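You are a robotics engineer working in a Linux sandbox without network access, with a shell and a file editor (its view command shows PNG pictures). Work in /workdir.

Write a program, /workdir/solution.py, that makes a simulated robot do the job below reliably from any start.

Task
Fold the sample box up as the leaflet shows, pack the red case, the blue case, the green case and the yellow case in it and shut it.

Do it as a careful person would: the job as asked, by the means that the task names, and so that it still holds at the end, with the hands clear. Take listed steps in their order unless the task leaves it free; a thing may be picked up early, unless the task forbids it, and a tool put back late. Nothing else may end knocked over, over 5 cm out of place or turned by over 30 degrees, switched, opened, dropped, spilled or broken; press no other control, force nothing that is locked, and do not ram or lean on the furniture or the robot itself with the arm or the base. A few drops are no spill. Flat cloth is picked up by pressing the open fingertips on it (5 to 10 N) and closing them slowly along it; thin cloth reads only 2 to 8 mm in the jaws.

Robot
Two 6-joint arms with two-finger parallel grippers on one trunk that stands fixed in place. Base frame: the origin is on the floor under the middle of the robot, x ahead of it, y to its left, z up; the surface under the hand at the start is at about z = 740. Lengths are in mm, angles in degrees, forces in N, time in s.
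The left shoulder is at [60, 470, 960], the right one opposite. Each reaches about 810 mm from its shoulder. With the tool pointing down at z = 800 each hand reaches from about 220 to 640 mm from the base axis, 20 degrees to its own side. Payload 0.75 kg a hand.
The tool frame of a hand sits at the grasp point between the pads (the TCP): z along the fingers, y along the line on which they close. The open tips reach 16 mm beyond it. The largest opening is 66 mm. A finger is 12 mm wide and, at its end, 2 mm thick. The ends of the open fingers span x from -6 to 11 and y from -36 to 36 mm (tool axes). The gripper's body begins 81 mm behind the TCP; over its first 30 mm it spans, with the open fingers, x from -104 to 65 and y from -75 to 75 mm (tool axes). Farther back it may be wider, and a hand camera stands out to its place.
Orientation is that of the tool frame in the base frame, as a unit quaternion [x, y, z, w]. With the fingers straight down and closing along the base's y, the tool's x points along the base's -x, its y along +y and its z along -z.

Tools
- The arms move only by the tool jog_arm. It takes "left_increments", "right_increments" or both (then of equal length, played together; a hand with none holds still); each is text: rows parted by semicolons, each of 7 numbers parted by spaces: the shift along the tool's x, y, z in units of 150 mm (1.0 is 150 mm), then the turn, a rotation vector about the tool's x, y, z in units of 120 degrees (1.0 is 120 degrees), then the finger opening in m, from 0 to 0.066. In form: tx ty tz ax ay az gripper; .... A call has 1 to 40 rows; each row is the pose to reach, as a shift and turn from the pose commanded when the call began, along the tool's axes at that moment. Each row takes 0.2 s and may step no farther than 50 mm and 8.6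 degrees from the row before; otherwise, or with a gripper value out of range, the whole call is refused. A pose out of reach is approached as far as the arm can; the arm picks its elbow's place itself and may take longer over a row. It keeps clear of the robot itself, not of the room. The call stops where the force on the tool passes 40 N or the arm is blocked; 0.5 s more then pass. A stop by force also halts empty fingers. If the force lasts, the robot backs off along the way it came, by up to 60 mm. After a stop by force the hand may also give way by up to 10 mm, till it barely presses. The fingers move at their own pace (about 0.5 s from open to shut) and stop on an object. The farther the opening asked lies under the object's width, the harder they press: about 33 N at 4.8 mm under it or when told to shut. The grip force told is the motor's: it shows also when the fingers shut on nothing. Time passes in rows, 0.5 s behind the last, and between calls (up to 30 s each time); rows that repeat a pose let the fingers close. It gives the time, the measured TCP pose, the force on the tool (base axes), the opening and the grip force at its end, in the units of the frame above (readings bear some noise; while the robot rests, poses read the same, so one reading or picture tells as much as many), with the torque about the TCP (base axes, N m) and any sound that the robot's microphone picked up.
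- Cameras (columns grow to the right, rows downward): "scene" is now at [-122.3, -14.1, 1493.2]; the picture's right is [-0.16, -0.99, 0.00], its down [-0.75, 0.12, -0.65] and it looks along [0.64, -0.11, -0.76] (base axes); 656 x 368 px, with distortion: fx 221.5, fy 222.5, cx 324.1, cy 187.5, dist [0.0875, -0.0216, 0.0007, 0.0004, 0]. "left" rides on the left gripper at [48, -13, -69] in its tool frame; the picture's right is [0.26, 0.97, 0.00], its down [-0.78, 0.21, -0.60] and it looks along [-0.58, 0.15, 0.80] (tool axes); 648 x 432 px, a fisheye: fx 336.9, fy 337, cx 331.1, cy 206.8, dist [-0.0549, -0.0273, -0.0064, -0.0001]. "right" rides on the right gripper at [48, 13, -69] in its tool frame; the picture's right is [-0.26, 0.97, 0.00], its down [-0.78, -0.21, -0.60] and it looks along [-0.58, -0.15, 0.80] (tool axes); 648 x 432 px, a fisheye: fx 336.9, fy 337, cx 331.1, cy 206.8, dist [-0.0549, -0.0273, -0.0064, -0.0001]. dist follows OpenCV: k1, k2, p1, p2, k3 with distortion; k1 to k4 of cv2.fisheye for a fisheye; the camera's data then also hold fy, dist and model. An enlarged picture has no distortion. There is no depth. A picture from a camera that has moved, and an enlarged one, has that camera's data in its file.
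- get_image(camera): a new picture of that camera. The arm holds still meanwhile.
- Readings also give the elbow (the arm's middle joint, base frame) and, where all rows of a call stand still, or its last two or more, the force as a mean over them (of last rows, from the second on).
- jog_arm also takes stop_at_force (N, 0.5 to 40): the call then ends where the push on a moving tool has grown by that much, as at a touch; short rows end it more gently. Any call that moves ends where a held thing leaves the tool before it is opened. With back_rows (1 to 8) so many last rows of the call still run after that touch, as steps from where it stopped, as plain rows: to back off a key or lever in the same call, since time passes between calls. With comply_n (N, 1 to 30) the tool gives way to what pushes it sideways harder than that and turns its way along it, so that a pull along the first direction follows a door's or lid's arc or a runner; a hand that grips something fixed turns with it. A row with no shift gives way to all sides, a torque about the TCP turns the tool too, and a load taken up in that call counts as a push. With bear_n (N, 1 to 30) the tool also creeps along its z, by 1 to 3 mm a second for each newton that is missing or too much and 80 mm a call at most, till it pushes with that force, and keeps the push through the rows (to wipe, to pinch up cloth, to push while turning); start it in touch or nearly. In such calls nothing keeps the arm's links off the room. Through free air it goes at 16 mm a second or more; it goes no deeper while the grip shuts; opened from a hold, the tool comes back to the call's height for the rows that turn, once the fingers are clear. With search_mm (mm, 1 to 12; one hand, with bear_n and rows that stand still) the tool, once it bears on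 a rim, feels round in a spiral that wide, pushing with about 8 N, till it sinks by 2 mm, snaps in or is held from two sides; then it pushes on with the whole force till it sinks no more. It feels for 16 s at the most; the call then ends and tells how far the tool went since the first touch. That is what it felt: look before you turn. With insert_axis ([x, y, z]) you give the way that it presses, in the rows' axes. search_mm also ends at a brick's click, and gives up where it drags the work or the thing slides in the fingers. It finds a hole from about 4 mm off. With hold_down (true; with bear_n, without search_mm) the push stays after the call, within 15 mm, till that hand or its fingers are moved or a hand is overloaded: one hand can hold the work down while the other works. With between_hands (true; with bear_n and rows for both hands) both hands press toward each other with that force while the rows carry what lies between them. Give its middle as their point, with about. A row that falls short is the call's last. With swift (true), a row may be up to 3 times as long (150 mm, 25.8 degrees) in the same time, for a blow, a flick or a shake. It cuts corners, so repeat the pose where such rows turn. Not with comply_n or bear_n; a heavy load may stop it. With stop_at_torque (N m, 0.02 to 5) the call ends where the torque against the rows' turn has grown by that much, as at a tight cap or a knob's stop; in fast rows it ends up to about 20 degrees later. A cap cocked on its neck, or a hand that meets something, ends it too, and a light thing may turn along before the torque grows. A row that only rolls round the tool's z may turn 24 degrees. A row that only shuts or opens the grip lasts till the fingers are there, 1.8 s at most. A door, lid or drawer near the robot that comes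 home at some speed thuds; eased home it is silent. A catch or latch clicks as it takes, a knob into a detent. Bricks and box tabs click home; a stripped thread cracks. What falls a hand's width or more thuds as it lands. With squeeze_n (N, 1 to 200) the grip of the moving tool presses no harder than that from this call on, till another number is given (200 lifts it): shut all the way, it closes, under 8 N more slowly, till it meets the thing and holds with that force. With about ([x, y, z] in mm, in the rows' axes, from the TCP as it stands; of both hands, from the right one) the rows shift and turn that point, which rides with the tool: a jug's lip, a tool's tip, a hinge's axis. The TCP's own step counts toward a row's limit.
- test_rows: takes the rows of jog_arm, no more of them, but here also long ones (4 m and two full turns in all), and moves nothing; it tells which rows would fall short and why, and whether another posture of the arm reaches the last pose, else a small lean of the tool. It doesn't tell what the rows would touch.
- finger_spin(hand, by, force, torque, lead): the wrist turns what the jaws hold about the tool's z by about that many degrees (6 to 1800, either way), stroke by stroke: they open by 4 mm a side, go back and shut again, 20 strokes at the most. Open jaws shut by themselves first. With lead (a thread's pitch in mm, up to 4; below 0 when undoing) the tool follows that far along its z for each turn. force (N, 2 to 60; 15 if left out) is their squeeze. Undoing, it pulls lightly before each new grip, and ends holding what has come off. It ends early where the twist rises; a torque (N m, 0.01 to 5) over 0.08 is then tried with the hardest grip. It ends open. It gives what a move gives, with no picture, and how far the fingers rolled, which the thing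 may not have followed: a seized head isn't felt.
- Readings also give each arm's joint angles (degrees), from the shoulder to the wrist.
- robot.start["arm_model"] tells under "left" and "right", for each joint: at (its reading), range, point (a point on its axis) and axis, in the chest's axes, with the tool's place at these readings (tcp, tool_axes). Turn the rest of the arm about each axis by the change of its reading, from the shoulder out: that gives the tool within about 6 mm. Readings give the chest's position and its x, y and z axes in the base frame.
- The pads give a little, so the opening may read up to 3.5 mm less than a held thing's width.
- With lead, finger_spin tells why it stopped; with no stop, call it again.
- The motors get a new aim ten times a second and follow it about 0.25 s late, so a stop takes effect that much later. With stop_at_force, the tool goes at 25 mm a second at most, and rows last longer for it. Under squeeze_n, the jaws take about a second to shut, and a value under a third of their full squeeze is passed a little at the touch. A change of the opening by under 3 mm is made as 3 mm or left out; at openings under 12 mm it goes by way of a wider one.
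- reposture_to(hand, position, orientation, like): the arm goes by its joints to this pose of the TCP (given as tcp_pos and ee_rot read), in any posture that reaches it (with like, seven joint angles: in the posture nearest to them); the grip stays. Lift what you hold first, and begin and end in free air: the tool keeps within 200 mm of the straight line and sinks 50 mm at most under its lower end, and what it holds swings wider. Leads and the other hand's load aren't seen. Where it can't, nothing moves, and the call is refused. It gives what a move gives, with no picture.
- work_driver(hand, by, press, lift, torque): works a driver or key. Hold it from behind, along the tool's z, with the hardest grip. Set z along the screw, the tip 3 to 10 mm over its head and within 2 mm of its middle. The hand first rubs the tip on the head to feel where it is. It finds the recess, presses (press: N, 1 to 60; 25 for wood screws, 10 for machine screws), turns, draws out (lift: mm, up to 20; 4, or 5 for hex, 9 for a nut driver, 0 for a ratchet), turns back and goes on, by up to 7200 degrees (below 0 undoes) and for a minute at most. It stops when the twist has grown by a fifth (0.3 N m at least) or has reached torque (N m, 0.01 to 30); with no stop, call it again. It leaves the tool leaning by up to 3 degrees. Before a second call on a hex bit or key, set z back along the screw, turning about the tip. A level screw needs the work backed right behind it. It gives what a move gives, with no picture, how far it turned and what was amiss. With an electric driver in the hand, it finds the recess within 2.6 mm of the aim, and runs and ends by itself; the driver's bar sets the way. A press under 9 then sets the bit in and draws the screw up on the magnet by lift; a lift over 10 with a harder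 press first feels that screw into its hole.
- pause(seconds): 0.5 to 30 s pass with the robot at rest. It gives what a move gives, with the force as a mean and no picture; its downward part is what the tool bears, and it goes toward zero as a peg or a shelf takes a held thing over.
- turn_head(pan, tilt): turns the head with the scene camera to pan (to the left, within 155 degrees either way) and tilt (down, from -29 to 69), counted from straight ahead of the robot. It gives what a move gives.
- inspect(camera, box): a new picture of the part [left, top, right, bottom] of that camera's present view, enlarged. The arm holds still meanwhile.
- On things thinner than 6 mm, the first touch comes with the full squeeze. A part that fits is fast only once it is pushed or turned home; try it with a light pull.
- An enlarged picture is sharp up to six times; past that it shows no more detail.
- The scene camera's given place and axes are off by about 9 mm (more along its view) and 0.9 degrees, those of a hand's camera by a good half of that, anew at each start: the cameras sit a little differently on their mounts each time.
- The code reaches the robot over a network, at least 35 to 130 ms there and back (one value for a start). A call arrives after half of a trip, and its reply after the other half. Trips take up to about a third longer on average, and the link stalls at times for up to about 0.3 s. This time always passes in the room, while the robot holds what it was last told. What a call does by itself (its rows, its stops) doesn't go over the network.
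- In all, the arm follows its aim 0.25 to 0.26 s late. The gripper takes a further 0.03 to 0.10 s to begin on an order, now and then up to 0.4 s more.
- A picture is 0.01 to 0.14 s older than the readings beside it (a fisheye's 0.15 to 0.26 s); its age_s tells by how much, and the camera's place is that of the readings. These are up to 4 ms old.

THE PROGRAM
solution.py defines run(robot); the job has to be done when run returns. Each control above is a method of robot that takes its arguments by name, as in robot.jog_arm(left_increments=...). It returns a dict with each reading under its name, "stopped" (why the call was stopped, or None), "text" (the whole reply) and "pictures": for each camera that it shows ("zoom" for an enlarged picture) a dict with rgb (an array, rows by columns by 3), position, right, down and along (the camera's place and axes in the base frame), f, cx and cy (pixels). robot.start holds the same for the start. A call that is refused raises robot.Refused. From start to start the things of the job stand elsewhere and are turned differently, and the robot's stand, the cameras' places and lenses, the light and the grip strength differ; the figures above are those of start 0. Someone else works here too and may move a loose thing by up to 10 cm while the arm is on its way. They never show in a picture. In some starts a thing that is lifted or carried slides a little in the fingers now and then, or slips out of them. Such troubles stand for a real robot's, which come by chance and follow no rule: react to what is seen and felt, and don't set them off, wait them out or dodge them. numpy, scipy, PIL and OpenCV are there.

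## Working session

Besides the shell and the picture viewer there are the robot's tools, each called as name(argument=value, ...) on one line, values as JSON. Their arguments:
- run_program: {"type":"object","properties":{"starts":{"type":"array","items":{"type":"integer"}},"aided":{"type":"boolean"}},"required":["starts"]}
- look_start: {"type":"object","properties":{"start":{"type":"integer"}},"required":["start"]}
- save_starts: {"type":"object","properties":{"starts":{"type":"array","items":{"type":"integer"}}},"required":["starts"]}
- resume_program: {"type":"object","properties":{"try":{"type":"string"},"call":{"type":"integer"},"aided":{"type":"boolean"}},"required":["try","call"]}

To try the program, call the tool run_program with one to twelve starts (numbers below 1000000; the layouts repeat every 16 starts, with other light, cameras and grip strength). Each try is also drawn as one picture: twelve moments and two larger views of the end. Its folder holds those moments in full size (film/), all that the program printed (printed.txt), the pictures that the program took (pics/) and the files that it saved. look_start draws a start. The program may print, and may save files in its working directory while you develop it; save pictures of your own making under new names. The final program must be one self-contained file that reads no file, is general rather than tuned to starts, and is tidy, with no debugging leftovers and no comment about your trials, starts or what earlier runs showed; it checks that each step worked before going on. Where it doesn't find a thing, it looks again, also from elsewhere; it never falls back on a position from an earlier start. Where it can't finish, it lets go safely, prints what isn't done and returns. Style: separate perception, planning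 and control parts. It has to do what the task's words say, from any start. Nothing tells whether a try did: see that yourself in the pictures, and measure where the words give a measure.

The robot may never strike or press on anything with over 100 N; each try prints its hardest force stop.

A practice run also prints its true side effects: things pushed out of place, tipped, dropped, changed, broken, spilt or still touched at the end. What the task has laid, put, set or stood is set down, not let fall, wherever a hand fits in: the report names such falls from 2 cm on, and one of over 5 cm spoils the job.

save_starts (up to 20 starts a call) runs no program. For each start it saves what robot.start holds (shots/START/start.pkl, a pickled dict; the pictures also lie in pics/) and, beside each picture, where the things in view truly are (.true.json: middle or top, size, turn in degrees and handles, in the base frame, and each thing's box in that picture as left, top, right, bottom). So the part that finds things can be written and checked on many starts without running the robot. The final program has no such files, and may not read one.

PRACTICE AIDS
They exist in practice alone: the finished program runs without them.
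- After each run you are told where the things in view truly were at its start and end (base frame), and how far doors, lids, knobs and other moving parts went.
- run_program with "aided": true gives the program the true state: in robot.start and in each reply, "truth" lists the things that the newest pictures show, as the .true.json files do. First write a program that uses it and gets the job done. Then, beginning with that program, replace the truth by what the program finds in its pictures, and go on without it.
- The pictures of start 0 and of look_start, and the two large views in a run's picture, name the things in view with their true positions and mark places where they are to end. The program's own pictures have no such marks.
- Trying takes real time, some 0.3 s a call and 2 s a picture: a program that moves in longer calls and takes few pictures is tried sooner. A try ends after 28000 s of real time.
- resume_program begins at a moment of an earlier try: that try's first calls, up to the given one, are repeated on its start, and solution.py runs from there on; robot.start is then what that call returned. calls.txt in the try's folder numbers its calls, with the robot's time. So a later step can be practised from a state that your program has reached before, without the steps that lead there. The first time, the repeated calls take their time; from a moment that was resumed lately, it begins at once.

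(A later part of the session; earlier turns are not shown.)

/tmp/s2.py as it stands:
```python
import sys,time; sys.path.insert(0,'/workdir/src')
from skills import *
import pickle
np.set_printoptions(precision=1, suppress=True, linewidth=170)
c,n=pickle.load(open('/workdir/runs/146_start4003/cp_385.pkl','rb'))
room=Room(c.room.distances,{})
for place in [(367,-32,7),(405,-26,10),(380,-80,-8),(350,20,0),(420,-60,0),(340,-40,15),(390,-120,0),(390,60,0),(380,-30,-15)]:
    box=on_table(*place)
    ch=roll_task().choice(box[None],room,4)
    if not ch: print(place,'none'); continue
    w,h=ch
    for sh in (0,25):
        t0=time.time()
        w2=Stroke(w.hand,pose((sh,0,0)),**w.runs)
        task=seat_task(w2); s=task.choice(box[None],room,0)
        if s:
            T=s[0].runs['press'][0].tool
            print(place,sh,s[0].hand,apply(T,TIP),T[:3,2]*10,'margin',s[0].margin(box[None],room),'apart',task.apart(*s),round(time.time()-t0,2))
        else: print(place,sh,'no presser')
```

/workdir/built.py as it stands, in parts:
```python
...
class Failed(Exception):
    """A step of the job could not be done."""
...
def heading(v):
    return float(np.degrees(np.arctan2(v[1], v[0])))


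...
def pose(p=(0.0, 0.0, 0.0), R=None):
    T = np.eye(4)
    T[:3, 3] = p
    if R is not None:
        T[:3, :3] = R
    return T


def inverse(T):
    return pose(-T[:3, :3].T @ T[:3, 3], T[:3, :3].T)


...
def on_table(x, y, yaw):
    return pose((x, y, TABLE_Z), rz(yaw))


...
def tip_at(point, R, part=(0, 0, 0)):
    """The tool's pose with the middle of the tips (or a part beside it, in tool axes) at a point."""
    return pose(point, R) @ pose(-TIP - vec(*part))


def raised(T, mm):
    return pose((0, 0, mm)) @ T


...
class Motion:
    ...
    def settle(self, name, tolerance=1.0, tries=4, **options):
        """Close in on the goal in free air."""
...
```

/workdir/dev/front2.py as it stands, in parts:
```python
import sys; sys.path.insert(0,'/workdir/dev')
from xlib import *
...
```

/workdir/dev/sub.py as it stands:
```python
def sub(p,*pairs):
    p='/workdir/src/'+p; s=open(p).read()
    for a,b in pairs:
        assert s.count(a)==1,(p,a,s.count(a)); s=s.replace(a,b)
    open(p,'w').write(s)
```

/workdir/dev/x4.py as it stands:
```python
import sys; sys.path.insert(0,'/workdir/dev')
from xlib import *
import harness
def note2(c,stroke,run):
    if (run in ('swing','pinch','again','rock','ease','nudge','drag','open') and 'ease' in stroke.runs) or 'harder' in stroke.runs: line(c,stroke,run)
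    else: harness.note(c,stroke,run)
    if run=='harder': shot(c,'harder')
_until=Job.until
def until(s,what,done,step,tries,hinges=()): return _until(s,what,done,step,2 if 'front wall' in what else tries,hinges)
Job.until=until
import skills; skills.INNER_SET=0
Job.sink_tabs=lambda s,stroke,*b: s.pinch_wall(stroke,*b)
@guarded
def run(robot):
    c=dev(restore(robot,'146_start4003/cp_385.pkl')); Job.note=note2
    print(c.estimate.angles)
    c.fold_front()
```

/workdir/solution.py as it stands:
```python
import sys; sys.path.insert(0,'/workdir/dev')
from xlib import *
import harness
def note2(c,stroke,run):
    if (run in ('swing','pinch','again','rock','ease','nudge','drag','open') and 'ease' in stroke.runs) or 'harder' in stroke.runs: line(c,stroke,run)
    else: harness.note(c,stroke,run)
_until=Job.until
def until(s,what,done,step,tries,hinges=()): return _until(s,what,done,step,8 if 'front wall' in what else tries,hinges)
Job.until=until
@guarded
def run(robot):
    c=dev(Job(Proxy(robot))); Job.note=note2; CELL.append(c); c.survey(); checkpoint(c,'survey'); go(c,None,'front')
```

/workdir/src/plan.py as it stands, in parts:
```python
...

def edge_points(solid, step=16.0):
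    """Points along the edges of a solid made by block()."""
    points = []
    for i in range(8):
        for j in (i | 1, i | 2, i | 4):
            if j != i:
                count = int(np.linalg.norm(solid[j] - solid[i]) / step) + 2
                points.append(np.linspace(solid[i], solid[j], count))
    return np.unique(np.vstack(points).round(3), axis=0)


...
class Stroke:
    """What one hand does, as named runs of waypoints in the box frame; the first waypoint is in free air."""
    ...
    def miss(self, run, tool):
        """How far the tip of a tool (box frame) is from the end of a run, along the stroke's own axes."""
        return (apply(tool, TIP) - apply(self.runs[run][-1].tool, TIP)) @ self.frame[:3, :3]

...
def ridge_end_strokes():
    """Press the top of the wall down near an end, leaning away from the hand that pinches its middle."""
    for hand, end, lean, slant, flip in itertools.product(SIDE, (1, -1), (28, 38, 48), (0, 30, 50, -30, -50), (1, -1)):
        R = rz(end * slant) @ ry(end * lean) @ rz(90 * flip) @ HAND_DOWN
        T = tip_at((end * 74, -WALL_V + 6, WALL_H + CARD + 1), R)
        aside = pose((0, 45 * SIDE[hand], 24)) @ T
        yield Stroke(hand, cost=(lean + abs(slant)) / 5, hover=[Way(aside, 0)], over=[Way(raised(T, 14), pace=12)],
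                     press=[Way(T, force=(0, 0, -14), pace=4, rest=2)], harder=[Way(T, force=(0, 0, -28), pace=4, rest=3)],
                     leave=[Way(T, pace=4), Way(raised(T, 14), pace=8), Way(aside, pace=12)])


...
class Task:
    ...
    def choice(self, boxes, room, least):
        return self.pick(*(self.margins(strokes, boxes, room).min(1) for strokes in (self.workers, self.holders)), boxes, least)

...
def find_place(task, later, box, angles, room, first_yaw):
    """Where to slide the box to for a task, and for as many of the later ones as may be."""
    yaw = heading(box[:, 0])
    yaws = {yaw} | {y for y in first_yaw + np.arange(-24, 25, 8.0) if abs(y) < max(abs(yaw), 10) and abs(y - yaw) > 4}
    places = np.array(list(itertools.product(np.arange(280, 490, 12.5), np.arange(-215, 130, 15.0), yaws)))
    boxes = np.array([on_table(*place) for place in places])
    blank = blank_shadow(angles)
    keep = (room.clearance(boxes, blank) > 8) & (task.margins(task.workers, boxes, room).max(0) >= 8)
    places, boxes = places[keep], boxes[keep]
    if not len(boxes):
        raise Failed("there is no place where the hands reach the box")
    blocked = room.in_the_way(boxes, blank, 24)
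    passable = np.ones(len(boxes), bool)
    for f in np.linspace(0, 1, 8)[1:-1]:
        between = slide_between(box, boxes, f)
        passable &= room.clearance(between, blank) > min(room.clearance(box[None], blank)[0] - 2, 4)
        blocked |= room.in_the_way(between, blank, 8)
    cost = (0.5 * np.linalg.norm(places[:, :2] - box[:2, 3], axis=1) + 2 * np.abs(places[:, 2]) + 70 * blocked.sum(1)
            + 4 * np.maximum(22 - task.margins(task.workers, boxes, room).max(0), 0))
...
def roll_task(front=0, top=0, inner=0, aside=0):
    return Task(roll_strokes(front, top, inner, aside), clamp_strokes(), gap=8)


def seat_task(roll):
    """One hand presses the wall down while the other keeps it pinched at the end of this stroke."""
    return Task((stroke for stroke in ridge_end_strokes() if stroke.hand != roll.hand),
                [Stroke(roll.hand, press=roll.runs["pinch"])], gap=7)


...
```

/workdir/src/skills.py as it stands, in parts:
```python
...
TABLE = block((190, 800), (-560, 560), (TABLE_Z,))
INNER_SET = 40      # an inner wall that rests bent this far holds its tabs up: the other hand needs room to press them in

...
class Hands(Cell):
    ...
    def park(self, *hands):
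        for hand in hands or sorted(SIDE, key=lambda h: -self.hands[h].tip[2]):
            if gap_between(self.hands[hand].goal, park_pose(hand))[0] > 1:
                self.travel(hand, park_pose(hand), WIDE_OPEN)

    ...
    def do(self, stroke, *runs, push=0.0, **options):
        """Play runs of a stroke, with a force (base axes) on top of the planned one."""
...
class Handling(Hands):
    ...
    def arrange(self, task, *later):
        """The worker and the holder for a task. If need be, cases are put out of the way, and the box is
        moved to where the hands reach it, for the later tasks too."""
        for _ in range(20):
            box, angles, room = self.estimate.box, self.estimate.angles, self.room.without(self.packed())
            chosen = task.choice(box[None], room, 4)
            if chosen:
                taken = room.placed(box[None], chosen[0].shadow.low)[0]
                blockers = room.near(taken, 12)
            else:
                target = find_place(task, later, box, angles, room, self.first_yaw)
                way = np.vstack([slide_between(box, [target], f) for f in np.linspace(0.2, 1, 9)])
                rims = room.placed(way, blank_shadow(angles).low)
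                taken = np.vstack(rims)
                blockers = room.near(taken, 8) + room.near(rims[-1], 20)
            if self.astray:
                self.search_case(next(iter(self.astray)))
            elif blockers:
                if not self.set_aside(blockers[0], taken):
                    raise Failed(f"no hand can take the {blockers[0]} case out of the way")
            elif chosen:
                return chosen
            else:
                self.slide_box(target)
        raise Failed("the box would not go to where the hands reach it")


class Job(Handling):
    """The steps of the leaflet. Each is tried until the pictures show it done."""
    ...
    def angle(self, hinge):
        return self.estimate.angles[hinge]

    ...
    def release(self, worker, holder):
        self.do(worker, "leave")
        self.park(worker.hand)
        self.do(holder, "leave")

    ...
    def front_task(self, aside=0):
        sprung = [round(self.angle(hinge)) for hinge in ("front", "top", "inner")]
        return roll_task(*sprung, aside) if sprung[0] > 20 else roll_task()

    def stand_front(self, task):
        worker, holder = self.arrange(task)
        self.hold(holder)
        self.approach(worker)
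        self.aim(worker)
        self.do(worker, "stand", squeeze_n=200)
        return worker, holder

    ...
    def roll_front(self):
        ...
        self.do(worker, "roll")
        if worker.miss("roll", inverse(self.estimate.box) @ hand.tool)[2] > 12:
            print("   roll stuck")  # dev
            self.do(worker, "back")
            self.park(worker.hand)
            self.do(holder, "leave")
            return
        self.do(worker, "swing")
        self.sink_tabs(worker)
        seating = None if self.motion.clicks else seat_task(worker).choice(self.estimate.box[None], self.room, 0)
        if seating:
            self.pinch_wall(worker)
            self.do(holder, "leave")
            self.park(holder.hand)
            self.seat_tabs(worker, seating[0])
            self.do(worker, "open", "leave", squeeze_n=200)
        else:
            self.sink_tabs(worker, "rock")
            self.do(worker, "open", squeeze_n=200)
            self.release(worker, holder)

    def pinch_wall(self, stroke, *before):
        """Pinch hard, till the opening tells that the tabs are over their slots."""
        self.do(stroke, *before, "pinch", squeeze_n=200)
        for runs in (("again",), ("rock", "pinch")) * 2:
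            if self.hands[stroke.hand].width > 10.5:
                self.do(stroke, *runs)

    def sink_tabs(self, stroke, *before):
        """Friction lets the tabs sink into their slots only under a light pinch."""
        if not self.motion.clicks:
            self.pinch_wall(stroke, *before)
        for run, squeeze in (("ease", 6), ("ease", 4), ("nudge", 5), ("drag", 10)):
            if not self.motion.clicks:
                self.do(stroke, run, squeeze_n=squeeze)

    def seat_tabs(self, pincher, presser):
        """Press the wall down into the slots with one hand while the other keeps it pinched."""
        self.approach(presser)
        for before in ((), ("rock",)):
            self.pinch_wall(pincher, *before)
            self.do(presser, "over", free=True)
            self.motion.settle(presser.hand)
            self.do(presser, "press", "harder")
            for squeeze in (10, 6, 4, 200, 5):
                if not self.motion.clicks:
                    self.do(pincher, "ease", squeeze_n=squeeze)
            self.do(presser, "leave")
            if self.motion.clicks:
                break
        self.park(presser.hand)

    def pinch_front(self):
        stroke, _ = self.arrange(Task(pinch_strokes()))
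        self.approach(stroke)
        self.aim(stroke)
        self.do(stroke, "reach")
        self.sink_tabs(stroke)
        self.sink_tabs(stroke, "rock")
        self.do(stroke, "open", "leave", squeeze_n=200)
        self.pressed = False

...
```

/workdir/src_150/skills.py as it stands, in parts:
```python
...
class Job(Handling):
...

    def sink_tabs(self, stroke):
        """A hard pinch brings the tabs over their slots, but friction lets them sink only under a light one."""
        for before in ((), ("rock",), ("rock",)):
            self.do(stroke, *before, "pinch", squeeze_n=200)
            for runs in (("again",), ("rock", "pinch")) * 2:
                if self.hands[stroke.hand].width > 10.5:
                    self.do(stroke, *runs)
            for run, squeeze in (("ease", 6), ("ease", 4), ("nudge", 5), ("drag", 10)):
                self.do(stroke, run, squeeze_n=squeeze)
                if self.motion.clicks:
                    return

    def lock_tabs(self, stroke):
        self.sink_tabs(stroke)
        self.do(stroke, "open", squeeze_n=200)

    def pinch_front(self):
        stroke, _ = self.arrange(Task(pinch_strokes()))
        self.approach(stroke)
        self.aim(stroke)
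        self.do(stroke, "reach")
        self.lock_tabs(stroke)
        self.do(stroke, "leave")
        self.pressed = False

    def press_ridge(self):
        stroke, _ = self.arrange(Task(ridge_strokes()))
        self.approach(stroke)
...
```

```bash
cd /workdir && python3 - <<'E'
import sys; sys.path.insert(0,'/workdir/dev')
from sub import sub
sub('plan.py',('''        T = tip_at((end * 74, -WALL_V + 6, WALL_H + CARD + 1), R)
        aside = pose((0, 45 * SIDE[hand], 24)) @ T
        yield Stroke(hand, cost=(lean + abs(slant)) / 5, hover=[Way(aside, 0)], over=[Way(raised(T, 14), pace=12)],
                     press=[Way(T, force=(0, 0, -14), pace=4, rest=2)], harder=[Way(T, force=(0, 0, -28), pace=4, rest=3)],
                     leave=[Way(T, pace=4), Way(raised(T, 14), pace=8), Way(aside, pace=12)])
''','''        T = tip_at((end * 74, -WALL_V + 4.3, WALL_H + CARD + 1), R)
        aside = pose((0, 65 * SIDE[hand], 24)) @ T
        stroke = Stroke(hand, cost=(lean + abs(slant)) / 5, hover=[Way(aside, 0)], over=[Way(raised(T, 14), pace=12)],
                        press=[Way(T, force=(0, 0, -force), pace=4, rest=1) for force in (7, 14)],
                        harder=[Way(T, force=(0, 0, -force), pace=4, rest=2) for force in (25, 33)],
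                        leave=[Way(T, pace=4), Way(raised(T, 14), pace=8), Way(aside, pace=12)])
        stroke.keys.append((raised(T, -32), 0))     # the command lies this low while the hand presses
        yield stroke
'''))
sub('skills.py',
('''        self.sink_tabs(worker)
        seating = None if self.motion.clicks else seat_task(worker).choice(self.estimate.box[None], self.room, 0)
        if seating:
            self.pinch_wall(worker)
            self.do(holder, "leave")
            self.park(holder.hand)
            self.seat_tabs(worker, seating[0])
            self.do(worker, "open", "leave", squeeze_n=200)
        else:
            self.sink_tabs(worker, "rock")
            self.do(worker, "open", squeeze_n=200)
            self.release(worker, holder)
''','''        for before in ((), ("rock",)):
            self.pinch_wall(worker, *before)
            if hand.width > 26:
                break
            self.sink_tabs(worker)
            if self.motion.clicks:
                break
            seating = seat_task(worker).choice(self.estimate.box[None], self.room, 2)
            if seating:
                self.pinch_wall(worker)
                self.do(holder, "leave")
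                self.park(holder.hand)
                return self.seat_tabs(worker, seating[0])
        self.do(worker, "open", squeeze_n=200)
        self.release(worker, holder)
'''),
('''    def sink_tabs(self, stroke, *before):
        """Friction lets the tabs sink into their slots only under a light pinch."""
        if not self.motion.clicks:
            self.pinch_wall(stroke, *before)
        for run''','''    def sink_tabs(self, stroke):
        """Friction lets the tabs sink into their slots only under a light pinch."""
        for run'''),
('''        for before in ((), ("rock",)):
            self.pinch_wall(pincher, *before)
            self.do(presser, "over", free=True)
            self.motion.settle(presser.hand)
            self.do(presser, "press", "harder")
            for squeeze in (10, 6, 4, 200, 5):
                if not self.motion.clicks:
                    self.do(pincher, "ease", squeeze_n=squeeze)
            self.do(presser, "leave")
            if self.motion.clicks:
                break
        self.park(presser.hand)
''','''        for before in ((), ("rock",), ("rock",)):
            self.pinch_wall(pincher, *before)
            if self.motion.clicks:
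                break
            self.do(presser, "over", free=True)
            self.motion.settle(presser.hand)
            self.do(presser, "press")
            if self.slip_of(presser) is None:
                self.do(presser, "harder")
            if self.slip_of(presser) is None:
                self.sink_tabs(pincher)
            slip = self.slip_of(presser)
            self.do(presser, "leave")
            if self.motion.clicks:
                break
            if slip is not None:
                presser = Stroke(presser.hand, pose((0, -np.copysign(2, slip), 0)), **presser.runs)
        self.park(presser.hand)
        self.do(pincher, "open", "leave", squeeze_n=200)

    def slip_of(self, presser):
        """How far along the box a hand has gone that has slipped off the wall's top. None while it is on it."""
        _, along, up = presser.miss("press", inverse(self.estimate.box) @ self.hands[presser.hand].tool)
        return along if up < -6 else None
'''),
('''        self.sink_tabs(stroke)
        self.sink_tabs(stroke, "rock")
        self.do(stroke, "open", "leave", squeeze_n=200)
''','''        for before in ((), ("rock",)):
            if not before or not self.motion.clicks:
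                self.pinch_wall(stroke, *before)
                self.sink_tabs(stroke)
        self.do(stroke, "open", "leave", squeeze_n=200)
'''))
E
sed -i 's/choice(box\[None\],room,0)/choice(box[None],room,2)/; s/for sh in (0,25)/for sh in (25,)/; s/(390,60,0)/(392,-16,-14),(418,-37,-12),(355,-21,5)/' /tmp/s2.py; cat >> /tmp/s2.py <<'E'
angles={**c.estimate.angles}
for place in [(350,20,0),(340,-40,15),(334,-8,11),(392,-16,-14)]:
    box=on_table(*place); task=roll_task(52,58,58,25.0); t0=time.time()
    ch=task.choice(box[None],room,4)
    if not ch: print('no roll',place); continue
    T=find_place(seat_task(ch[0]),(task,),box,angles,room,12); ch=task.choice(T[None],room,4)
    print(place,'->',T[:2,3],heading(T[:,0]),bool(ch),ch and bool(seat_task(ch[0]).choice(T[None],room,2)),time.time()-t0)
E
python3 /tmp/s2.py; sed -n '/def roll_front/,/def fold_front/p' src/skills.py
```

```text
(367, -32, 7) 25 no presser
(405, -26, 10) 25 left [-74.  -72.3  48.9] [ 4.  -4.7 -7.9] margin [33.1] apart 10.641535797321534 0.11
(380, -80, -8) 25 left [-74.  -72.3  48.9] [ 4.  -4.7 -7.9] margin [15.4] apart 10.641535797321534 0.11
(350, 20, 0) 25 no presser
(420, -60, 0) 25 left [-74.  -72.3  48.9] [ 4.  -4.7 -7.9] margin [26.] apart 10.641535797321534 0.11
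(340, -40, 15) 25 no presser
(390, -120, 0) 25 no presser
(392, -16, -14) 25 no presser
(418, -37, -12) 25 left [-74.  -72.3  48.9] [ 5.3 -3.1 -7.9] margin [25.5] apart 16.528624667047183 0.13
(355, -21, 5) 25 no presser
(380, -30, -15) 25 no presser
(350, 20, 0) -> [392.5 -35. ] 0.0 True True 0.6608662605285645
(340, -40, 15) -> [392.5 -35. ] 4.0 True True 1.2930238246917725
(334, -8, 11) -> [392.5  -5. ] 4.0 True True 1.130584955215454
(392, -16, -14) -> [392.5 -20. ] 4.0 True True 1.274369716644287
    def roll_front(self):
        for side in ("side+", "side-"):
            if self.angle(side) < 83:
                self.square_side(side)
        task = self.front_task()
        if self.angle("inner") > INNER_SET:
            task = self.front_task(np.copysign(25, self.estimate.box[0, 0]))
            self.arrange(seat_task(self.arrange(task)[0]), task)
        worker, holder = self.stand_front(task)
        hand = self.hands[worker.hand]
        self.motion.clicks, self.pressed = 0, False
        self.made["roll"] += 1
        self.do(worker, "roll")
        if worker.miss("roll", inverse(self.estimate.box) @ hand.tool)[2] > 12:
            print("   roll stuck")  # dev
            self.do(worker, "back")
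            self.park(worker.hand)
            self.do(holder, "leave")
            return
        self.do(worker, "swing")
        for before in ((), ("rock",)):
            self.pinch_wall(worker, *before)
            if hand.width > 26:
                break
            self.sink_tabs(worker)
            if self.motion.clicks:
                break
            seating = seat_task(worker).choice(self.estimate.box[None], self.room, 2)
            if seating:
                self.pinch_wall(worker)
                self.do(holder, "leave")
                self.park(holder.hand)
                return self.seat_tabs(worker, seating[0])
        self.do(worker, "open", squeeze_n=200)
        self.release(worker, holder)

    def pinch_wall(self, stroke, *before):
        """Pinch hard, till the opening tells that the tabs are over their slots."""
        self.do(stroke, *before, "pinch", squeeze_n=200)
        for runs in (("again",), ("rock", "pinch")) * 2:
            if self.hands[stroke.hand].width > 10.5:
                self.do(stroke, *runs)

    def sink_tabs(self, stroke):
        """Friction lets the tabs sink into their slots only under a light pinch."""
        for run, squeeze in (("ease", 6), ("ease", 4), ("nudge", 5), ("drag", 10)):
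            if not self.motion.clicks:
                self.do(stroke, run, squeeze_n=squeeze)

    def seat_tabs(self, pincher, presser):
        """Press the wall down into the slots with one hand while the other keeps it pinched."""
        self.approach(presser)
        for before in ((), ("rock",), ("rock",)):
            self.pinch_wall(pincher, *before)
            if self.motion.clicks:
                break
            self.do(presser, "over", free=True)
            self.motion.settle(presser.hand)
            self.do(presser, "press")
            if self.slip_of(presser) is None:
                self.do(presser, "harder")
            if self.slip_of(presser) is None:
                self.sink_tabs(pincher)
            slip = self.slip_of(presser)
            self.do(presser, "leave")
            if self.motion.clicks:
                break
            if slip is not None:
                presser = Stroke(presser.hand, pose((0, -np.copysign(2, slip), 0)), **presser.runs)
        self.park(presser.hand)
        self.do(pincher, "open", "leave", squeeze_n=200)

    def slip_of(self, presser):
        """How far along the box a hand has gone that has slipped off the wall's top. None while it is on it."""
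        _, along, up = presser.miss("press", inverse(self.estimate.box) @ self.hands[presser.hand].tool)
        return along if up < -6 else None

    def pinch_front(self):
        stroke, _ = self.arrange(Task(pinch_strokes()))
        self.approach(stroke)
        self.aim(stroke)
        self.do(stroke, "reach")
        for before in ((), ("rock",)):
            if not before or not self.motion.clicks:
                self.pinch_wall(stroke, *before)
                self.sink_tabs(stroke)
        self.do(stroke, "open", "leave", squeeze_n=200)
        self.pressed = False

    def press_ridge(self):
        stroke, _ = self.arrange(Task(ridge_strokes()))
        self.approach(stroke)
        self.aim(stroke)
        self.do(stroke, "press", "leave")
        self.seated, self.pressed = self.motion.clicks > 0, True

    def fold_front(self):
```

```bash
cd /workdir && grep -n "class Failed" -A3 src/*.py; python3 - <<'E'
import sys,re; sys.path.insert(0,'/workdir/dev')
from sub import sub
p='/workdir/src/plan.py'; s=open(p).read()
s=s.replace('raise Failed("there is no place where the hands reach the box")','raise NoPlace("there is no place where the hands reach the box")')
s=s.replace('''def edge_points(solid, step=16.0):''','''class NoPlace(Failed):
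    """The box cannot be brought to where the hands can do a task."""


def edge_points(solid, step=16.0):''',1)
open(p,'w').write(s)
sub('skills.py',
('''raise Failed("the box would not go''','''raise NoPlace("the box would not go'''),
('''    def roll_front(self):
        for side''','''    def prepare_roll(self):
        """The task of rolling the wall in. If its tabs will need pressing, it leaves room for the other hand."""
        for side'''),
('''        task = self.front_task()
        if self.angle("inner") > INNER_SET:
            task = self.front_task(np.copysign(25, self.estimate.box[0, 0]))
            self.arrange(seat_task(self.arrange(task)[0]), task)
        worker, holder = self.stand_front(task)
''','''        if self.angle("inner") > INNER_SET:
            task = self.front_task(np.copysign(25, self.estimate.box[0, 0]))
            with contextlib.suppress(NoPlace):
                self.arrange(seat_task(self.arrange(task, self.front_task())[0]), task)
                return task
        return self.front_task()

    def roll_front(self):
        worker, holder = self.stand_front(self.prepare_roll())
'''),
('''holds its tabs up: the other hand needs room to press them in''','''holds its tabs up, above their slots'''),
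('''            if not before or not self.motion.clicks:
''','''            if not self.motion.clicks:
'''))
E
python3 - <<'E'
p='/workdir/dev/x4.py'; s=open(p).read()
s=s.replace("Job.sink_tabs=lambda s,stroke,*b: s.pinch_wall(stroke,*b)","_sink=Job.sink_tabs; N=[]\ndef sink(s,stroke):\n    N.append(1)\n    if len(N)>1: _sink(s,stroke)\nJob.sink_tabs=sink")
open(p,'w').write(s)
E
cp dev/x4.py solution.py; python3 build.py && python3 -m pyflakes built.py | head
```

```text
src/geom.py:21:class Failed(Exception):
src/geom.py-22-    """A step of the job could not be done."""
src/geom.py-23-
src/geom.py-24-
unused: []
unknown: []
2799 lines; longest 144
python3.13: No module named pyflakes
```

resume_program(try="146_start4003", call=385, aided=true)

```text
start 4003: the program ran to its end; ended at 896 s after 99 calls; force stops 0; side effects: none; picture: runs/154_start4003/film.png
truly, at the start (base frame, mm): sample box middle [318.0, -70.0, 741.0], turned 12.0 degrees; red case middle [396.0, -299.0, 749.0], turned 48.0 degrees; sample box inside top [317.0, -68.0, 743.0], turned 12.0 degrees; blue case middle [315.0, -323.0, 749.0], turned -133.0 degrees; green case middle [308.0, 295.0, 749.0], turned 113.0 degrees; yellow case middle [446.0, 325.0, 749.0], turned 104.0 degrees; sample box right lid wing middle [377.0, 144.0, 741.0], turned to 0.0 degrees (shut 90.0, open 0.0); sample box right back ear middle [408.0, 51.0, 741.0], turned to 0.0 degrees (shut 90.0, open 0.0); sample box lid middle [276.0, 119.0, 741.0], turned to 0.0 degrees (shut 90.0, open 0.0); sample box lid flap middle [257.0, 207.0, 741.0], turned to 0.0 degrees (shut 90.0, open 0.0); sample box back wall middle [296.0, 27.0, 741.0], turned to -0.0 degrees (shut 90.0,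 open 0.0); sample box front wall middle [339.0, -167.0, 741.0], turned to -0.0 degrees (shut 90.0, open 0.0); sample box wall top middle [345.0, -192.0, 741.0], turned to -0.0 degrees (shut 90.0, open 0.0); sample box leaflet middle [648.0, 114.0, 873.0], turned -78.0 degrees; sample box inner wall middle [350.0, -217.0, 741.0], turned to 0.0 degrees (shut 90.0, open 0.0); sample box left front ear middle [228.0, -194.0, 741.0], turned to -0.0 degrees (shut 90.0, open 0.0)
truly, at the end (base frame, mm): sample box middle [386.0, -52.0, 742.0], turned 6.0 degrees; red case middle [368.0, -485.0, 749.0], turned 0.0 degrees; sample box inside top [386.0, -50.0, 743.0], turned 6.0 degrees; blue case middle [315.0, -323.0, 749.0], turned -133.0 degrees; green case middle [308.0, 295.0, 749.0], turned 113.0 degrees; yellow case middle [446.0, 325.0, 749.0], turned 104.0 degrees; sample box lid flap middle [358.0, 230.0, 742.0], turned to 0.3 degrees (shut 90.0, open 0.0); sample box left front ear middle [331.0, -131.0, 763.0], turned to 89.6 degrees (shut 90.0, open 0.0); sample box wall top middle [393.0, -125.0, 787.0], turned to 88.5 degrees (shut 90.0, open 0.0); sample box lid middle [367.0, 141.0, 741.0], turned to 0.1 degrees (shut 90.0, open 0.0); sample box left lid wing middle [263.0, 133.0, 742.0], turned to 0.4 degrees (shut 90.0, open 0.0); sample box front wall middle [394.0, -128.0, 764.0], turned to 89.3 degrees (shut 90.0, open 0.0); sample box inner wall middle [393.0, -121.0, 765.0], turned to 90.6 degrees (shut 90.0, open 0.0); sample box right lid wing middle [470.0, 154.0, 742.0], turned to 0.5 degrees (shut 90.0, open 0.0); sample box right front ear middle [456.0, -118.0, 764.0], turned to 89.6 degrees (shut 90.0, open 0.0); sample box left side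 middle [296.0, -60.0, 764.0], turned to 91.6 degrees (shut 90.0, open 0.0)
truly, parts that move: sample box right lid wing turns from 90 (shut) to 0 (open) degrees: 0 at the start, 0 to 0.6 on the way, 0.5 at the end; sample box right back ear turns from 90 (shut) to 0 (open) degrees: 0 at the start, 0 to 87.4 on the way, 87.4 at the end; sample box lid turns from 90 (shut) to 0 (open) degrees: 0 at the start, 0 to 0.1 on the way, 0.1 at the end; sample box lid flap turns from 90 (shut) to 0 (open) degrees: 0 at the start, 0 to 0.4 on the way, 0.3 at the end; sample box back wall turns from 90 (shut) to 0 (open) degrees: -0 at the start, -0.9 to 0.2 on the way, -0.2 at the end; sample box front wall turns from 90 (shut) to 0 (open) degrees: -0 at the start, -0 to 90.7 on the way, 89.3 at the end; sample box wall top turns from 90 (shut) to 0 (open) degrees: -0 at the start, -0 to 96.7 on the way, 88.5 at the end; sample box inner wall turns from 90 (shut) to 0 (open) degrees: 0 at the start, 0 to 110.9 on the way, 90.6 at the end
```

```bash
cd /workdir; cut -c1-150 runs/154_start4003/out.txt | grep -v "^   slide"
```

```text
{'front': np.float64(50.21), 'top': np.float64(64.60000000000002), 'inner': np.float64(8.8), 'back': np.float64(0.0), 'lid': np.float64(0.0), 'flap': 
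   r press tip [ -0.8 -31.7   1.9] off [-0.8 -1.7 -0.9] F [-1.8 -1.6 11.4] w 0.0 15.7  
   l press tip [ -0.2 191.5   2.4] off [-0.2  1.5 -0.4] F [-0.6  0.5 11.2] w 0.0 11.3  
   slid to [391.6 -47.5   5.3] for [392.5 -50. ] 6.67 2 hands
sync 409 [390. -46.   6.] err [ 0.6 -0.4 -0.5]  inner:6/20 top:67/56
   l reach tip [10.5 -0.4  6.7] off [ 0.7 -0.4 -0.6] F [ 0.4 -2.7  1. ] w 36.0 0.1  
   l pinch tip [-1.4  0.1  5.8] off [-1.2  0.1 -0.7] F [ 1.7 -2.8  0.9] w 2.2 20.1  
   l press tip [-1.6  0.2  5.5] off [-1.5  0.2  1.7] F [-0.  -1.9 19.8] w 2.2 20.3  
   r stand tip [-14.1  -1.1  35.7] off [-0.5 -1.1 -2.2] F [ 1.8 -1.7  1.5] w 51.4 0.2  
   ( stopped in row 29 (right hand): the held thing left the tool; the commanded pose is now the measured one )
   r roll tip [-12.7  -1.2  15.1] off [-2.5 -1.2  1.3] F [ 3.8 -3.4  5.5] w 27.1 2.1  
   swing tip [-9.7 -1.2 14.2] tilt 6 F [-5.5  2.9 -2.1] w 21.8 19.2  f 88.9 t 93.0 i 66.5 tab x -22.4 z 2.9
   pinch tip [-7.3 -1.7 15.5] tilt -0 F [-3.5  2.  -2.6] w 16.6 12.4  f 88.5 t 81.1 i 84.9 tab x -17.5 z 2.8
   again tip [-7.9  0.  11.4] tilt -0 F [ 1.7 -5.1  7.3] w 17.8 20.6  f 88.5 t 82.7 i 82.5 tab x -18.1 z 2.8
   rock tip [-5.  -0.1 16.3] tilt 14 F [ 5.  -5.5  6.8] w 19.7 19.9  f 90.7 t 75.3 i 91.4 tab x -16.9 z 2.7
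   pinch tip [-3.6  0.6 16.6] tilt -0 F [-2.2  1.9 -0.6] w 8.4 15.3  f 90.0 t 69.1 i 110.9 tab x -6.3 z 2.4
   pinch tip [-3.5  0.8 16.7] tilt 0 F [ 3.5 -2.4  2.4] w 8.4 15.2  f 90.0 t 69.3 i 110.8 tab x -6.2 z 2.4
   l leave tip [ 2.9  0.8 54.5] off [ 1.   0.8 -0.4] F [ 0.6 -0.2 -1.4] w 20.2 0.1  
   pinch tip [-4.7  0.  16.5] tilt -0 F [-1.2  2.5 -0.5] w 8.4 14.5  f 90.0 t 69.7 i 110.3 tab x -6.3 z 2.3
   over tip [-74.1 -70.7  61. ] tilt 27 F [-1.   3.1  0. ] w 0.0 5.2  f 90.0 t 69.8 i 110.3 tab x -6.2 z 2.3
   press tip [-74.3 -71.2  50.2] tilt 27 F [-0.6  0.7 13.5] w 0.0 5.6  f 89.9 t 72.7 i 107.5 tab x -6.2 z 2.0
   harder tip [-74.4 -69.5  48.9] tilt 27 F [-0.6  0.8 27.2] w 0.0 5.8 click, click f 89.7 t 80.6 i 99.9 tab x -6.2 z 1.1
   leave tip [-70.6  -6.2  73.9] tilt 27 F [ 1.  -3.2 -0.9] w 0.0 5.7  f 89.6 t 80.9 i 99.6 tab x -6.2 z 1.1
   open tip [-3.8  0.7 12.2] tilt 0 F [ 1.1 -1.9  0.4] w 27.6 0.0  f 89.4 t 80.5 i 98.5 tab x -7.4 z 1.2
   r leave tip [-4.5  1.3 63.3] off [-0.3  1.3  1.3] F [ 0.1  0.8 -1.1] w 27.6 0.0  
sync 470 [391. -46.   6.] err [ 1.8  0.  -0.8]  inner:95/98 top:85/80 fe-:85/90 front:88/89 fe+:82/90 side+:89/89 side-:90/92
Measured: front 88, top 85, inner 95 degrees.
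   r press tip [ -0.6 -73.3  47.2] off [-0.6 -1.2 -0.7] F [-1.6  1.6 29.2] w 19.9 0.1  
   r leave tip [  1.9 -72.4  72.4] off [ 1.9 -0.3 -0.5] F [-0.3  0.4 -1. ] w 20.4 0.0  
sync 484 [391. -46.   6.] err [ 1.8  1.  -0.8]  inner:87/91 top:92/88 fe-:92/90 front:87/89 fe+:90/90 side+:90/89 side-:90/92
Measured: front 87, top 92, inner 87 degrees.
CHECKPOINT end call 484
```

```bash
cd /workdir && python3 build.py && cp built.py solution.py && cp built.py built_155.py && cp -r src src_155 && python3 -c "import solution" && grep -c "# dev" solution.py
```

```text
unused: []
unknown: []
2799 lines; longest 144
0
```

run_program(starts=[6005,20000,30000,30001,30002,30003,30004,30005,30008,30009,30011,30014])

```text
start 6005: the program ran to its end; ended at 1664 s after 912 calls; force stops 0; side effects: none; picture: runs/155_start6005/film.png
truly, at the start (base frame, mm): sample box middle [351.0, -156.0, 741.0], turned 32.0 degrees; red case middle [304.0, -405.0, 749.0], turned 62.0 degrees; sample box inside top [350.0, -155.0, 743.0], turned 32.0 degrees; blue case middle [624.0, -335.0, 749.0], turned 89.0 degrees; green case middle [291.0, 227.0, 749.0], turned -54.0 degrees; yellow case middle [491.0, 348.0, 749.0], turned -16.0 degrees; sample box right lid wing middle [336.0, 65.0, 741.0], turned to 0.0 degrees (shut 90.0, open 0.0); sample box right back ear middle [396.0, -13.0, 741.0], turned to 0.0 degrees (shut 90.0, open 0.0); sample box lid middle [249.0, 8.0, 741.0], turned to -0.0 degrees (shut 90.0, open 0.0); sample box lid flap middle [202.0, 84.0, 741.0], turned to 0.0 degrees (shut 90.0, open 0.0); sample box back wall middle [299.0, -72.0, 741.0], turned to -0.0 degrees (shut 90.0, open 0.0); sample box right side middle [448.0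, -96.0, 741.0], turned to 0.0 degrees (shut 90.0, open 0.0); sample box front wall middle [404.0, -241.0, 741.0], turned to -0.0 degrees (shut 90.0, open 0.0); sample box left front ear middle [308.0, -303.0, 741.0], turned to -0.0 degrees (shut 90.0, open 0.0); sample box wall top middle [417.0, -263.0, 741.0], turned to -0.0 degrees (shut 90.0, open 0.0); sample box left side middle [254.0, -217.0, 741.0], turned to 0.0 degrees (shut 90.0, open 0.0)
truly, at the end (base frame, mm): yellow case middle [371.0, -69.0, 752.0], turned -168.0 degrees; sample box wall top middle [430.0, -162.0, 787.0], turned to 88.6 degrees (shut 90.0, open 0.0); sample box front wall middle [430.0, -165.0, 764.0], turned to 89.3 degrees (shut 90.0, open 0.0); sample box inner wall middle [429.0, -158.0, 765.0], turned to 90.5 degrees (shut 90.0, open 0.0); sample box lid flap middle [428.0, -153.0, 765.0], turned to 85.8 degrees (shut 90.0, open 0.0); sample box left side middle [326.0, -108.0, 764.0], turned to 91.2 degrees (shut 90.0, open 0.0); sample box left lid wing middle [331.0, -102.0, 768.0], turned to 99.7 degrees (shut 90.0, open 0.0); sample box lid middle [413.0, -83.0, 785.0], turned to 93.8 degrees (shut 90.0, open 0.0)
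truly, parts that move: sample box right lid wing turns from 90 (shut) to 0 (open) degrees: 0 at the start, 0 to 172 on the way, 101.1 at the end; sample box right back ear turns from 90 (shut) to 0 (open) degrees: 0 at the start, -15 to 152.1 on the way, 89.4 at the end; sample box lid turns from 90 (shut) to 0 (open) degrees: -0 at the start, -1.8 to 93.8 on the way, 93.8 at the end; sample box lid flap turns from 90 (shut) to 0 (open) degrees: 0 at the start, 0 to 114.2 on the way, 85.8 at the end; sample box back wall turns from 90 (shut) to 0 (open) degrees: -0 at the start, -0.8 to 90.8 on the way, 87.3 at the end; sample box right side turns from 90 (shut) to 0 (open) degrees: 0 at the start, 0 to 143.2 on the way, 89.3 at the end; sample box front wall turns from 90 (shut) to 0 (open) degrees: -0 at the start, -0.2 to 90.7 on the way, 89.3 at the end; sample box left front ear turns from 90 (shut) to 0 (open) degrees: -0 at the start, -19.7 to 138 on the way, 89.6 at the end
Done: looking round.
Measured: side+ 15 degrees.
Measured: side+ 83 degrees.
Done: side+.
Measured: side- 4 degrees.
Measured: side- 21 degrees.
Measured: side- 83 degrees.
Done: side-.
Measured: back ear+ 88 degrees.
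Done: back ear+.
Measured: back ear- 91 degrees.
Done: back ear-.
Measured: front ear+ 81 degrees.
Done: front ear+.
Measured: front ear- 80 degrees.
Done: front ear-.
Measured: front -0, top 8, inner 4 degrees.
Measured: front 52, top 51, inner 34 degrees.
Measured: front 90, top 90, inner 89 degrees.
Measured: front 88, top 80, inner 98 degrees.
Done: front.
Done: red.
Done: blue.
Done: green.
Done: yellow.
Done: checking the cases.
Measured: wing- 17 degrees.
Measured: wing- 99 degrees.
Done: wing-.
Measured: wing+ 25 degrees.
Measured: wing+ 101 degrees.
Done: wing+.
Measured: flap 23 degrees.
Measured: flap 66 degrees.
Done: flap.
Done: checking the cases again.
Measured: back 3, lid 3, flap 61 degrees.
Measured: back 5, lid 6, flap 53 degrees.
Measured: back 38, lid 3, flap 58 degrees.
Measured: back 87, lid 94, flap 119 degrees.
Done: lid.

start 20000: the program ran to its end; ended at 1667 s after 929 calls; force stops 2, the hardest at 43 N; side effects: none; picture: runs/155_start20000/film.png
truly, at the start (base frame, mm): sample box middle [300.0, 25.0, 741.0], turned 32.0 degrees; red case middle [375.0, -298.0, 749.0], turned -1.0 degrees; sample box inside top [299.0, 26.0, 743.0], turned 32.0 degrees; blue case middle [406.0, -189.0, 749.0], turned 119.0 degrees; green case middle [337.0, 344.0, 749.0], turned 80.0 degrees; yellow case middle [562.0, 287.0, 749.0], turned -151.0 degrees; sample box inner wall middle [381.0, -103.0, 741.0], turned to 0.0 degrees (shut 90.0, open 0.0); sample box wall top middle [367.0, -81.0, 741.0], turned to -0.0 degrees (shut 90.0, open 0.0); sample box front wall middle [353.0, -59.0, 741.0], turned to -0.0 degrees (shut 90.0, open 0.0); sample box left front ear middle [258.0, -122.0, 741.0], turned to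 -0.0 degrees (shut 90.0, open 0.0); sample box right front ear middle [451.0, 0.0, 741.0], turned to -0.0 degrees (shut 90.0, open 0.0); sample box right back ear middle [344.0, 169.0, 741.0], turned to 0.0 degrees (shut 90.0, open 0.0); sample box left side middle [204.0, -36.0, 741.0], turned to 0.0 degrees (shut 90.0, open 0.0); sample box right lid wing middle [283.0, 246.0, 741.0], turned to 0.0 degrees (shut 90.0, open 0.0); sample box right side middle [397.0, 86.0, 741.0], turned to 0.0 degrees (shut 90.0, open 0.0); sample box leaflet middle [645.0, -12.0, 873.0], turned -95.0 degrees
truly, at the end (base frame, mm): sample box middle [372.0, -18.0, 741.0], turned 4.0 degrees; red case middle [411.0, -36.0, 752.0], turned 5.0 degrees; sample box inside top [372.0, -16.0, 743.0], turned 4.0 degrees; blue case middle [333.0, -43.0, 752.0], turned 95.0 degrees; green case middle [407.0, 17.0, 752.0], turned 93.0 degrees; yellow case middle [328.0, 12.0, 752.0], turned 94.0 degrees; sample box wall top middle [376.0, -91.0, 787.0], turned to 88.9 degrees (shut 90.0, open 0.0); sample box front wall middle [377.0, -94.0, 764.0], turned to 89.3 degrees (shut 90.0, open 0.0); sample box inner wall middle [376.0, -87.0, 765.0], turned to 90.2 degrees (shut 90.0, open 0.0); sample box lid flap middle [376.0, -83.0, 768.0], turned to 86.7 degrees (shut 90.0, open 0.0); sample box right front ear middle [439.0, -87.0, 763.0], turned to 89.6 degrees (shut 90.0, open 0.0); sample box back wall middle [367.0, 60.0, 764.0], turned to 87.3 degrees (shut 90.0, open 0.0); notebook middle [666.0, 540.0, 774.0], turned -95.0 degrees; sample box left back ear middle [301.0, 52.0, 764.0], turned to 89.3 degrees (shut 90.0, open 0.0)
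truly, parts that move: sample box inner wall turns from 90 (shut) to 0 (open) degrees: 0 at the start, 0 to 110.3 on the way, 90.2 at the end; sample box wall top turns from 90 (shut) to 0 (open) degrees: -0 at the start, -0 to 98.1 on the way, 88.9 at the end; sample box front wall turns from 90 (shut) to 0 (open) degrees: -0 at the start, -0.2 to 90.6 on the way, 89.3 at the end; sample box left front ear turns from 90 (shut) to 0 (open) degrees: -0 at the start, -22.6 to 142 on the way, 89.6 at the end; sample box right front ear turns from 90 (shut) to 0 (open) degrees: -0 at the start, -21.2 to 137.9 on the way, 89.6 at the end; sample box right back ear turns from 90 (shut) to 0 (open) degrees: 0 at the start, -21.6 to 153.7 on the way, 89.4 at the end; sample box left side turns from 90 (shut) to 0 (open) degrees: 0 at the start, 0 to 146.1 on the way, 89.2 at the end; sample box right lid wing turns from 90 (shut) to 0 (open) degrees: 0 at the start, 0 to 172 on the way, 101 at the end
Done: looking round.
A move was cut short (stopped in row 8 (left hand): the force on the tool passed its limit at 40 N (the readings are from after the stop); the commanded pose is now the measured one).
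Measured: side+ -1 degrees.
Measured: side+ 17 degrees.
Measured: side+ 84 degrees.
Done: side+.
Measured: side- 20 degrees.
Measured: side- 84 degrees.
Done: side-.
Measured: back ear+ 91 degrees.
Done: back ear+.
Measured: back ear- 95 degrees.
Done: back ear-.
Measured: front ear+ 80 degrees.
Done: front ear+.
Measured: front ear- 82 degrees.
Done: front ear-.
Measured: front -0, top -1, inner 13 degrees.
Measured: front 51, top 62, inner 16 degrees.
Measured: front 89, top 73, inner 105 degrees.
Measured: front 88, top 87, inner 92 degrees.
Done: front.
Done: red.
Done: blue.
Done: green.
Done: yellow.
Done: checking the cases.
Measured: wing- 10 degrees.
Measured: wing- 21 degrees.
Measured: wing- 93 degrees.
Done: wing-.
A move was cut short (stopped in row 6 (left hand): the force on the tool passed its limit at 43 N (the readings are from after the stop); the commanded pose is now the measured one).
Measured: wing+ 22 degrees.
Measured: wing+ 102 degrees.
Done: wing+.
Measured: flap 26 degrees.
Measured: flap 67 degrees.
Done: flap.
Done: checking the cases again.
Measured: back 6, lid -1, flap 65 degrees.
Measured: back 40, lid 0, flap 67 degrees.
Measured: back 90, lid 94, flap 56 degrees.
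Done: lid.

start 30000: the program ran to its end; ended at 1522 s after 828 calls; force stops 0; side effects: none; picture: runs/155_start30000/film.png
truly, at the start (base frame, mm): sample box middle [300.0, 25.0, 741.0], turned 32.0 degrees; red case middle [375.0, -298.0, 749.0], turned -1.0 degrees; sample box inside top [299.0, 26.0, 743.0], turned 32.0 degrees; blue case middle [406.0, -189.0, 749.0], turned 119.0 degrees; green case middle [337.0, 344.0, 749.0], turned 80.0 degrees; yellow case middle [562.0, 287.0, 749.0], turned -151.0 degrees; sample box wall top middle [367.0, -81.0, 741.0], turned to -0.0 degrees (shut 90.0, open 0.0); sample box inner wall middle [381.0, -102.0, 741.0], turned to 0.0 degrees (shut 90.0, open 0.0); sample box front wall middle [353.0, -59.0, 741.0], turned to -0.0 degrees (shut 90.0, open 0.0); sample box left front ear middle [258.0, -122.0, 741.0], turned to -0.0 degrees (shut 90.0, open 0.0); sample box left side middle [204.0, -36.0, 741.0], turned to 0.0 degrees (shut 90.0, open 0.0); sample box right front ear middle [451.0, 0.0, 741.0], turned to -0.0 degrees (shut 90.0, open 0.0); sample box back wall middle [247.0, 109.0, 741.0], turned to -0.0 degrees (shut 90.0, open 0.0); sample box right side middle [397.0, 86.0, 741.0], turned to 0.0 degrees (shut 90.0, open 0.0); sample box lid middle [197.0, 188.0, 741.0], turned to -0.0 degrees (shut 90.0, open 0.0); sample box right back ear middle [344.0, 169.0, 741.0], turned to 0.0 degrees (shut 90.0, open 0.0)
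truly, at the end (base frame, mm): yellow case middle [366.0, -21.0, 752.0], turned 99.0 degrees; sample box wall top middle [424.0, -119.0, 787.0], turned to 87.9 degrees (shut 90.0, open 0.0); sample box front wall middle [425.0, -122.0, 764.0], turned to 89.3 degrees (shut 90.0, open 0.0); sample box inner wall middle [423.0, -115.0, 765.0], turned to 91.2 degrees (shut 90.0, open 0.0); sample box left side middle [322.0, -61.0, 764.0], turned to 89.5 degrees (shut 90.0, open 0.0); sample box left lid wing middle [326.0, -55.0, 767.0], turned to 91.8 degrees (shut 90.0, open 0.0); notebook middle [666.0, 540.0, 774.0], turned -95.0 degrees
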